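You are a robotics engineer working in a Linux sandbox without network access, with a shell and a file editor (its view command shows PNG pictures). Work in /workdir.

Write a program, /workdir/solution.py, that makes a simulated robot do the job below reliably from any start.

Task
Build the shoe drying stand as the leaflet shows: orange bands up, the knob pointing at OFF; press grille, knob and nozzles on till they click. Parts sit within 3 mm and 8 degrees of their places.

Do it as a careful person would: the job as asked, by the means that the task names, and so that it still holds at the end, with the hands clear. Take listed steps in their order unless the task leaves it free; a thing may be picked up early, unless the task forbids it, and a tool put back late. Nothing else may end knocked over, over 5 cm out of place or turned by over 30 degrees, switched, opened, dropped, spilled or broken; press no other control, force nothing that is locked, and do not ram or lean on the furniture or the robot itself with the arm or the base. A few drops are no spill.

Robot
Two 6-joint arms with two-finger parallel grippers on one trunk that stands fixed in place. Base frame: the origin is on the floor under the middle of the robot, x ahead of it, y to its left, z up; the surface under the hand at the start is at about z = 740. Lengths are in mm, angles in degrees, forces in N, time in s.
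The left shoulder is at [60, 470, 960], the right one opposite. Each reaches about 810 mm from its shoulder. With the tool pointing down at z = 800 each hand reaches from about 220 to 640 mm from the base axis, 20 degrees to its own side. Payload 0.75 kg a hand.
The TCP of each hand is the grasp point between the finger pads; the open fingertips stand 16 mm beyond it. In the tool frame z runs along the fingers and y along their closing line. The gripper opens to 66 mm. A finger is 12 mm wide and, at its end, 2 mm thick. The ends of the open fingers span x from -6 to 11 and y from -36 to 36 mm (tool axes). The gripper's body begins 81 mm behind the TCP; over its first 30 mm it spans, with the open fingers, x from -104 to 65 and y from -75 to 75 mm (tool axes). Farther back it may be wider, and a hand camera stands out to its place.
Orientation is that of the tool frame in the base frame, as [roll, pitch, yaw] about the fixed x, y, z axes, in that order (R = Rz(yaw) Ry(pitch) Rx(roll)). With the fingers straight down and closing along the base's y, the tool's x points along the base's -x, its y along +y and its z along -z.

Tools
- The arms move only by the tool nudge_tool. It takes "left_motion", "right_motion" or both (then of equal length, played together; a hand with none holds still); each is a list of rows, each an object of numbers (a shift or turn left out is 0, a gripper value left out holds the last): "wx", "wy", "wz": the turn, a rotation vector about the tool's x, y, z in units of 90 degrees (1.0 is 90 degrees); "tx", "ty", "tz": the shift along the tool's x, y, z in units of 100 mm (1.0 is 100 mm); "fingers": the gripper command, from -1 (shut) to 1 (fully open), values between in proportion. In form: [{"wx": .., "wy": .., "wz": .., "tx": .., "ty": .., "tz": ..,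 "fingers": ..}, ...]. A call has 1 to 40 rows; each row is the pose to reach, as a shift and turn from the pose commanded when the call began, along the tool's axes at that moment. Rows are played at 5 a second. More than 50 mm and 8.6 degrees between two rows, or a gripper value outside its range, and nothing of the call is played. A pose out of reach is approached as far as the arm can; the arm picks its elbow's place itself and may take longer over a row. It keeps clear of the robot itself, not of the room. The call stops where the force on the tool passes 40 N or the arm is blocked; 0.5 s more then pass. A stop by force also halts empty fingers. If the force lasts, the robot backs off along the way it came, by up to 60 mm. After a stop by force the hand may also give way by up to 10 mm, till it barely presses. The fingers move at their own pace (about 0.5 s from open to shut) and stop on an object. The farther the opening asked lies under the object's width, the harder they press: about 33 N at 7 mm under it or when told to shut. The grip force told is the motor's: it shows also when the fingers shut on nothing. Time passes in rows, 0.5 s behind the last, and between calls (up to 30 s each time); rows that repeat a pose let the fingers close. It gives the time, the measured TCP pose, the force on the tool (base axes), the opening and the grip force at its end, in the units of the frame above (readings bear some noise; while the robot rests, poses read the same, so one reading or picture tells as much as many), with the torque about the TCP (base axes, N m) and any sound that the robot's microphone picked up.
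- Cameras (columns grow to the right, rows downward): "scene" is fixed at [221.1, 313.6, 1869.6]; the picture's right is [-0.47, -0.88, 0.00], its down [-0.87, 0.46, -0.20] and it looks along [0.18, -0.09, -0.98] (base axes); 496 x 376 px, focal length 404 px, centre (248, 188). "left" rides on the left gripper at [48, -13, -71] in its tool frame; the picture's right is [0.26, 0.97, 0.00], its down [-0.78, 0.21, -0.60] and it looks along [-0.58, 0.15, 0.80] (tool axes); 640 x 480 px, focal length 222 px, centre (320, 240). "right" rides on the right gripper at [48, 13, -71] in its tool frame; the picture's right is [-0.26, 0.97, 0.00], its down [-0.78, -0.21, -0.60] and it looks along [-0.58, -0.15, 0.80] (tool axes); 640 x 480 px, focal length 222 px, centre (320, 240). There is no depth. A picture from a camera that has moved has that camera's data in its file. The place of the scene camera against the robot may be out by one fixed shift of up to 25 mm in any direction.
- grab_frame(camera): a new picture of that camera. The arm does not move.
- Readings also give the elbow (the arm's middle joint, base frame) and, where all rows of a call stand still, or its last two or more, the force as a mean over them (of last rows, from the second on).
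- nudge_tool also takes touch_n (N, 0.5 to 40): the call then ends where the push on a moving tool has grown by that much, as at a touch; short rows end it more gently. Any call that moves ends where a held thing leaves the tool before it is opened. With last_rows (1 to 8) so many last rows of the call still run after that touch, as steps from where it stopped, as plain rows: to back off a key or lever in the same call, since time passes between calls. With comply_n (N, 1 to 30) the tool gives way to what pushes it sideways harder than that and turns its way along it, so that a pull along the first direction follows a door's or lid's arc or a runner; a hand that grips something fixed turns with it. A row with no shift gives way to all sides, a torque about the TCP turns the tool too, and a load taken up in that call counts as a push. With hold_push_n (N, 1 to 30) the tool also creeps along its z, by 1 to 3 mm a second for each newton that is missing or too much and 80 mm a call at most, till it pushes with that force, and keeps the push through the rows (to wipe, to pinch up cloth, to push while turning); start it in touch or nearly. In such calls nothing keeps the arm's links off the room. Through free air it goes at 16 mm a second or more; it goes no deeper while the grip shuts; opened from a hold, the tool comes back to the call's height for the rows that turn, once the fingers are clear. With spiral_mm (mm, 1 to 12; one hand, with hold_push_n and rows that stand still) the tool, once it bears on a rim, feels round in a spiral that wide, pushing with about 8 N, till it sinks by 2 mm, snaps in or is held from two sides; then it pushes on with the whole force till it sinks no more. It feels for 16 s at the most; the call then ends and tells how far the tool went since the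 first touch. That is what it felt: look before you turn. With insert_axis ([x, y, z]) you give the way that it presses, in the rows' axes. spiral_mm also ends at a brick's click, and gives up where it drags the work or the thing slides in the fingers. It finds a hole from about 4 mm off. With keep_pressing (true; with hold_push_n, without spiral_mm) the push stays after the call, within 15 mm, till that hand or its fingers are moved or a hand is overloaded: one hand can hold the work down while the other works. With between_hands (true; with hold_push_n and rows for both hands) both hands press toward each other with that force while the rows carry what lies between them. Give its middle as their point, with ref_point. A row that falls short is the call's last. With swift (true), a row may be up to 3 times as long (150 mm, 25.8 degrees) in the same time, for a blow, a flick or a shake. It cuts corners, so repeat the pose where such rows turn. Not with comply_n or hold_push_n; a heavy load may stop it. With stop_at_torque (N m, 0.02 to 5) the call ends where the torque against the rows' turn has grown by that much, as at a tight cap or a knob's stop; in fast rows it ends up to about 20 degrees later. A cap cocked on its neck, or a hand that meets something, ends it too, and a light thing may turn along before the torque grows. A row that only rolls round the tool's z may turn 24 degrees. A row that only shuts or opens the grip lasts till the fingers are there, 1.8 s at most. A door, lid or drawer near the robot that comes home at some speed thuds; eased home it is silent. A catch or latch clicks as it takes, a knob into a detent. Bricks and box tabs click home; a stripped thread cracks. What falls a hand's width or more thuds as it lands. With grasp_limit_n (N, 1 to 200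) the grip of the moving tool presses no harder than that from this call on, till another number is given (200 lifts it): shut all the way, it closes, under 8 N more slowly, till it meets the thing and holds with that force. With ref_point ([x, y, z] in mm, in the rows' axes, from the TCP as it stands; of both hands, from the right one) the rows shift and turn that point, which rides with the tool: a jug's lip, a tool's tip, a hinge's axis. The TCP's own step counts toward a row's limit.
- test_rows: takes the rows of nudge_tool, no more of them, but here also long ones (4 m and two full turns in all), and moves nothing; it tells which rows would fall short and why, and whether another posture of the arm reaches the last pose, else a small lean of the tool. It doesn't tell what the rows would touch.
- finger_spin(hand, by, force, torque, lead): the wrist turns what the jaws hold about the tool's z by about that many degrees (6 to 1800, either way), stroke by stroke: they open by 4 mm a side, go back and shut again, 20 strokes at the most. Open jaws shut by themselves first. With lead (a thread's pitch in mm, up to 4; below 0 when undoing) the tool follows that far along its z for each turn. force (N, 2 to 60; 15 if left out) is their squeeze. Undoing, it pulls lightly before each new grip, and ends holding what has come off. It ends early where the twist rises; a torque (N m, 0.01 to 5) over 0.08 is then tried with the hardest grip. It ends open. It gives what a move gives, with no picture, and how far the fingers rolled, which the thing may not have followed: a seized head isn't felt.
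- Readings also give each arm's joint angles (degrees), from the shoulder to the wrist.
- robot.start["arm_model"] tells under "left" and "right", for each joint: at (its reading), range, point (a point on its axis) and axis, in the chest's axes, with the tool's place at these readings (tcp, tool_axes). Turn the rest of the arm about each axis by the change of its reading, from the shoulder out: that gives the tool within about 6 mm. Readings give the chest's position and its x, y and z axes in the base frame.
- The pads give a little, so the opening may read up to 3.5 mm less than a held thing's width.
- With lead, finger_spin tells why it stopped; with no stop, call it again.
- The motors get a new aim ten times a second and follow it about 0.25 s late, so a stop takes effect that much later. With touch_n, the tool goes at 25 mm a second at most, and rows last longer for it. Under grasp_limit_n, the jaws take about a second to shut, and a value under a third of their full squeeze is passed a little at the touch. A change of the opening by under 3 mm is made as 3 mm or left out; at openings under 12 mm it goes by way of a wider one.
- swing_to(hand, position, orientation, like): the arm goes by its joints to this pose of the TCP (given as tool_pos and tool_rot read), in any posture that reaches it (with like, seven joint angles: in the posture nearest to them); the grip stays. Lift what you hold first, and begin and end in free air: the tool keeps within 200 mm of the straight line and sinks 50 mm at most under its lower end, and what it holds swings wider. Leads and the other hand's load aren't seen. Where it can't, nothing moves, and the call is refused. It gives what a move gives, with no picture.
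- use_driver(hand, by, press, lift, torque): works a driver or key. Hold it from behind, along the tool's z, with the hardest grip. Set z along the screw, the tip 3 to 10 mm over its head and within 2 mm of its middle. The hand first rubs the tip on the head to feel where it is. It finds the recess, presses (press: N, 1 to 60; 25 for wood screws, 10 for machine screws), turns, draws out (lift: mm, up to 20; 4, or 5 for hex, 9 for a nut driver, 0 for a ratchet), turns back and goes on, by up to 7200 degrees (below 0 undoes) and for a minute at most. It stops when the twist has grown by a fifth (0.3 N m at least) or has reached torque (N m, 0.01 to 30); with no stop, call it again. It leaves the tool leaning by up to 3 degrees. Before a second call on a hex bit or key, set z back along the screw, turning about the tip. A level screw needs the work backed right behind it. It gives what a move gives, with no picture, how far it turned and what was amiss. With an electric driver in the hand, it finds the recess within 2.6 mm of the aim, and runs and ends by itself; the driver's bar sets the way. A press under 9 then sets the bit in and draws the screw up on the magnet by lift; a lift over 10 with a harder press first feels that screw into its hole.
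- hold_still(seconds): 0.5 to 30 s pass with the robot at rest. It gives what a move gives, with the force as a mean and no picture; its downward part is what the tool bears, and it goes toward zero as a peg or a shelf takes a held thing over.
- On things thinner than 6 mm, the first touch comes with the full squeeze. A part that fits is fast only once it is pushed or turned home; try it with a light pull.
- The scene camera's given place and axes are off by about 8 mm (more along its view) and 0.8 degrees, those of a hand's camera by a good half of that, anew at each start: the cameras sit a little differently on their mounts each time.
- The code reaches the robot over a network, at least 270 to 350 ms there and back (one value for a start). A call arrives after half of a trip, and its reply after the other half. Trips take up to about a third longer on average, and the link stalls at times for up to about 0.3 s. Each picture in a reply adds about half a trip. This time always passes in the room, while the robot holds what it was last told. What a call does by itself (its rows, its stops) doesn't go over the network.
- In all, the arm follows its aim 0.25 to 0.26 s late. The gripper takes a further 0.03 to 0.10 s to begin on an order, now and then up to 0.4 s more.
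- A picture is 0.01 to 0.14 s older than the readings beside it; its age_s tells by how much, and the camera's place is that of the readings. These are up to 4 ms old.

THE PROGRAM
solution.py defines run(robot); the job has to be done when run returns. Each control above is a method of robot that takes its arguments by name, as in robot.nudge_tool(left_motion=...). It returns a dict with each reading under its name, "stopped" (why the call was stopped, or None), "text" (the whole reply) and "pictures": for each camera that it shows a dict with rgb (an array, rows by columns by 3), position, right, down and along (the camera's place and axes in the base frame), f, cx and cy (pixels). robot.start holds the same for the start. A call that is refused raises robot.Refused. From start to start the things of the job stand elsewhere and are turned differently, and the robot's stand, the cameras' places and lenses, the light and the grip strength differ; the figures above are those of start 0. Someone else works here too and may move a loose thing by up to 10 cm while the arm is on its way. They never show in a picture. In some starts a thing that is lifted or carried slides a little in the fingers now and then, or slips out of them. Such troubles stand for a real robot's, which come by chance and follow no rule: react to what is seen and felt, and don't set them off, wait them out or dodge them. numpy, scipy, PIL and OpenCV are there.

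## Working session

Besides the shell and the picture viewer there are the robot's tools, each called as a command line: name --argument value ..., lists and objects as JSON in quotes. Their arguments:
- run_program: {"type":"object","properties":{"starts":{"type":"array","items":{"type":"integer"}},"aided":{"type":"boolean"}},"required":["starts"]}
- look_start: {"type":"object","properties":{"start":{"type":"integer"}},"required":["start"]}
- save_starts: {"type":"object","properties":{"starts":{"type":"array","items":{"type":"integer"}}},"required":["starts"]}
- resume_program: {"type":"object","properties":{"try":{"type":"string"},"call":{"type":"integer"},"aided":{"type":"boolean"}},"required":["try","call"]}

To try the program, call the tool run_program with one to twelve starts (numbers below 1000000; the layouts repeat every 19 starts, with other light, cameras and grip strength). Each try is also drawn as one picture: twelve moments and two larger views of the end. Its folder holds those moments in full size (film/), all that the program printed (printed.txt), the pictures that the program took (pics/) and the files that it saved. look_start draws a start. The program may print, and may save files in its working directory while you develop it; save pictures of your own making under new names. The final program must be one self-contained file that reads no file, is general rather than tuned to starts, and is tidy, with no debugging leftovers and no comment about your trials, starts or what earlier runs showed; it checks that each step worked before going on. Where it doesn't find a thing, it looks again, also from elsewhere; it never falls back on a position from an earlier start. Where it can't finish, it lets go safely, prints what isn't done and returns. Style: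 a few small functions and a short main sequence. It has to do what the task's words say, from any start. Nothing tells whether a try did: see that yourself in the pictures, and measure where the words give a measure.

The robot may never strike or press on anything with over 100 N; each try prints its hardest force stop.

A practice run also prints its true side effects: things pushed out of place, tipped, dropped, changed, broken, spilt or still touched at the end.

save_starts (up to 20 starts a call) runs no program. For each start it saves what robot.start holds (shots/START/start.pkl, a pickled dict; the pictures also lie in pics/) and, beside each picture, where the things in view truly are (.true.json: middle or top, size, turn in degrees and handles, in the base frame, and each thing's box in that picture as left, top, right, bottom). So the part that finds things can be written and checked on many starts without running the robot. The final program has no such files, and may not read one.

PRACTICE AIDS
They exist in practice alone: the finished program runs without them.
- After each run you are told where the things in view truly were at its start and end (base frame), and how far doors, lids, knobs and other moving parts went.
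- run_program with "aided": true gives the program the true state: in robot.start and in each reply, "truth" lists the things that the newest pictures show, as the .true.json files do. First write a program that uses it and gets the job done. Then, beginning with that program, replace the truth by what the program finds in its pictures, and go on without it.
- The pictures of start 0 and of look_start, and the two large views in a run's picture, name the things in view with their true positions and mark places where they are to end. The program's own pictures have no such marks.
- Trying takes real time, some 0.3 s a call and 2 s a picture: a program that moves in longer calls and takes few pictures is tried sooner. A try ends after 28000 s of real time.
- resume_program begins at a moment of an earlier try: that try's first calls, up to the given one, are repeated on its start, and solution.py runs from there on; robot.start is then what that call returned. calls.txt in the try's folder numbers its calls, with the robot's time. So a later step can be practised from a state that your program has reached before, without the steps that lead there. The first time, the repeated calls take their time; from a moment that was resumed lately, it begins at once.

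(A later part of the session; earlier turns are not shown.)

```bash
cd /workdir && grep -vE "stops so far: ., the hardest at 4. N$" runs/015_start4/log.txt | grep -E "HOOK|TROUBLE|=====|tilt|pressed|down|on seat|>>|closed" | cut -c1-220 | sed -n '1,12p;40,80p'
```

```text
39 t110 ===== grille left True 0.60 27.00 27.00
46 t154 closed [0.57 1.22 0.19] 50.30
46 t154 tilt 0 2.84 4.04
51 t167 HOOK grille A 0 [ 3.6 -0.1  7.1] [ 1.1  0.1 -2.7] [ 0.2  0.2 -6.1] IN
57 t179 HOOK grille B 0 [ 5.3 -0.6  7.5] [-0.8  0.7 -0. ] [-0.5  0.4 -5.3] IN
63 t191 HOOK grille C 0 [2.9 0.3 8.2] [-1.4  0.5 -1.4] [-0.8  0.5 -4.9] IN
69 t203 HOOK grille D 0 [ 1.3 -0.6  8.5] [-0.6  0.3 -2.4] [ 0.   0.4 -6.1] IN
75 t215 HOOK grille A 1 [2.  0.5 8.3] [-0.6  0.3 -2.6] [ 0.4  0.5 -6.3] IN
81 t227 HOOK grille B 1 [4.6 1.5 8.1] [-1.5 -0.3 -0.3] [-0.9 -0.3 -5.2] IN
87 t240 HOOK grille C 1 [2.1 0.4 8.3] [-2.   0.5 -2.3] [-1.3  0.7 -6.1] IN
93 t253 HOOK grille D 1 [0.5 1.7 8.8] [-1.3  0.2 -3. ] [-0.6  0.6 -5.6] IN
99 t266 HOOK grille A -1 [ 1.9 -1.2  9.1] [-0.4 -0.9 -2. ] [-0.8 -0.5 -6.7] IN
259 t600 HOOK grille B -1 [ 4.4 -1.9  8.5] [-1.  -0.7  0.5] [-0.8 -0.4 -5.9] IN
265 t612 HOOK grille C -1 [ 3.9 -1.1  8.8] [-1.8 -0.3 -1.2] [-0.5 -0.4 -5.1] IN
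271 t624 HOOK grille D -1 [ 1.  -1.2  8.2] [-0.7 -1.4 -1.9] [-0.   0.4 -5.4] IN
277 t635 HOOK grille A 0 [ 3.5 -0.4  7.7] [ 0.8 -0.2 -2.6] [-0.1  0.8 -5.4] IN
283 t647 HOOK grille B 0 [ 5.1 -0.6  8.4] [-1.5  0.4  1.3] [-0.7  0.1 -5.8] IN
289 t660 HOOK grille C 0 [ 3.8 -1.2  9.2] [-1.2 -0.2 -2. ] [-0.3 -0.1 -5. ] IN
295 t672 HOOK grille D 0 [ 1.3 -0.6  9.4] [-0.8  0.7 -1.9] [ 0.1 -0.  -5.6] IN
301 t683 HOOK grille A 1.70 [3.4 1.8 7.7] [-0.3  1.6  0.1] [-0.2  0.3 -4.3] IN
307 t696 HOOK grille B 1.70 [4.8 1.1 8.8] [-1.4  0.9  0.6] [-0.3  1.2 -5.3] IN
313 t708 HOOK grille C 1.70 [3.3 2.7 8.7] [-1.   0.7 -1.7] [-0.8  1.  -4.6] IN
319 t720 HOOK grille D 1.70 [1.9 2.2 8.9] [-0.9  0.7 -1.7] [-0.2  0.2 -5. ] IN
325 t732 HOOK grille A -1.70 [ 3.2 -1.   8.8] [ 1.1 -2.  -0.2] [ 0.1 -0.3 -5.6] IN
331 t744 HOOK grille B -1.70 [ 5.  -1.4  8.1] [-1.1 -0.9  1.1] [-0.4 -0.3 -5.4] IN
337 t756 HOOK grille C -1.70 [ 4.  -0.9  8.8] [-1.3 -0.4 -1.8] [-0.9 -0.6 -5.8] IN
343 t768 HOOK grille D -1.70 [ 1.1 -1.3  9. ] [-1.1 -0.8 -1.9] [-0.3  0.1 -4.6] IN
349 t780 HOOK grille A 0 [4.5 0.9 7.6] [ 1.1 -0.3 -2.6] [ 0.2 -0.3 -4.7] IN
355 t792 HOOK grille B 0 [4.8 0.8 8. ] [-1.1  0.   0.5] [-0.5  0.6 -5.3] IN
361 t804 HOOK grille C 0 [3.  0.8 9. ] [-1.1  0.4 -2.3] [-0.6  0.1 -5.7] IN
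367 t816 HOOK grille D 0 [ 3.8 -0.1  5.7] [-0.7  0.2 -2. ] [-0.4  0.2 -4.9] IN
373 t827 HOOK grille A 0 [2.4 0.2 9.3] [ 0.5  0.2 -2.2] [-0.2 -0.2 -5.2] IN
374 t828 down 2.23
376 t832 pressed 16 False 2.64
378 t836 pressed 22 False 2.04
380 t840 pressed 27 True -0.05
383 t844 on seat [0.82 0.81 0.27] [0.15 0.54 0.17]
383 t844 ===== knob left True 0.40 12.00 12.00
389 t856 closed [-0.97 -0.57  0.42] 26.50
389 t856 tilt 0 0.43 7.37
394 t871 HOOK knob A 0 [2.6 1.2 8.5] [ 1.2  1.3 -2.7] [ 1.   0.9 -6. ] IN
400 t885 HOOK knob B 0 [5.3 1.1 8.5] [ 0.6  0.6 -0.3] [-0.6  1.  -1.4] FAIL
406 t900 HOOK knob C 0 [ 5.1 -0.8  8.2] [-0.4  0.1 -3. ] [-0.2  0.6 -5.9] IN
412 t917 HOOK knob D 0 [ 2.1 -2.4  7.3] [-0.3  0.9  1.3] [-3.   7.4 -0.5] FAIL
418 t930 HOOK knob A 1 [3.4 1.5 8.3] [ 1.8  1.  -0.5] [-0.4  0.7 -0.2] FAIL
424 t944 HOOK knob B 1 [4.9 1.9 8.3] [ 0.2  0.1 -0.7] [-0.9 -0.7 -1.4] FAIL
430 t963 HOOK knob C 1 [5.2 1.2 8.6] [-0.3 -0.3 -2.8] [-1.6  0.1 -4.2] IN
436 t981 HOOK knob D 1 [2.  1.2 8. ] [-0.1  0.8 -0.1] [-3.8  2.2  0.9] FAIL
442 t994 HOOK knob A -1 [ 3.1 -0.   7.6] [-0.4 -1.  -0.6] [-2.6 -0.3  0. ] FAIL
448 t1010 HOOK knob B -1 [ 5.3 -0.7  9.3] [-2.8 -2.1 -1.6] [-2.  -2.3 -4.2] IN
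454 t1027 HOOK knob C -1 [ 6.6 -0.9  7.4] [-0.7 -2.5 -2.7] [-2.5 -2.1 -4.1] IN
460 t1044 HOOK knob D -1 [ 3.  -1.3  7.7] [-1.3 -1.2 -1.4] [-2.6 -0.6 -2.8] FAIL
466 t1058 HOOK knob A 0 [ 4.2 -0.3  6.7] [ 0.9 -0.1 -0.3] [-2.9  1.9  0. ] FAIL
```

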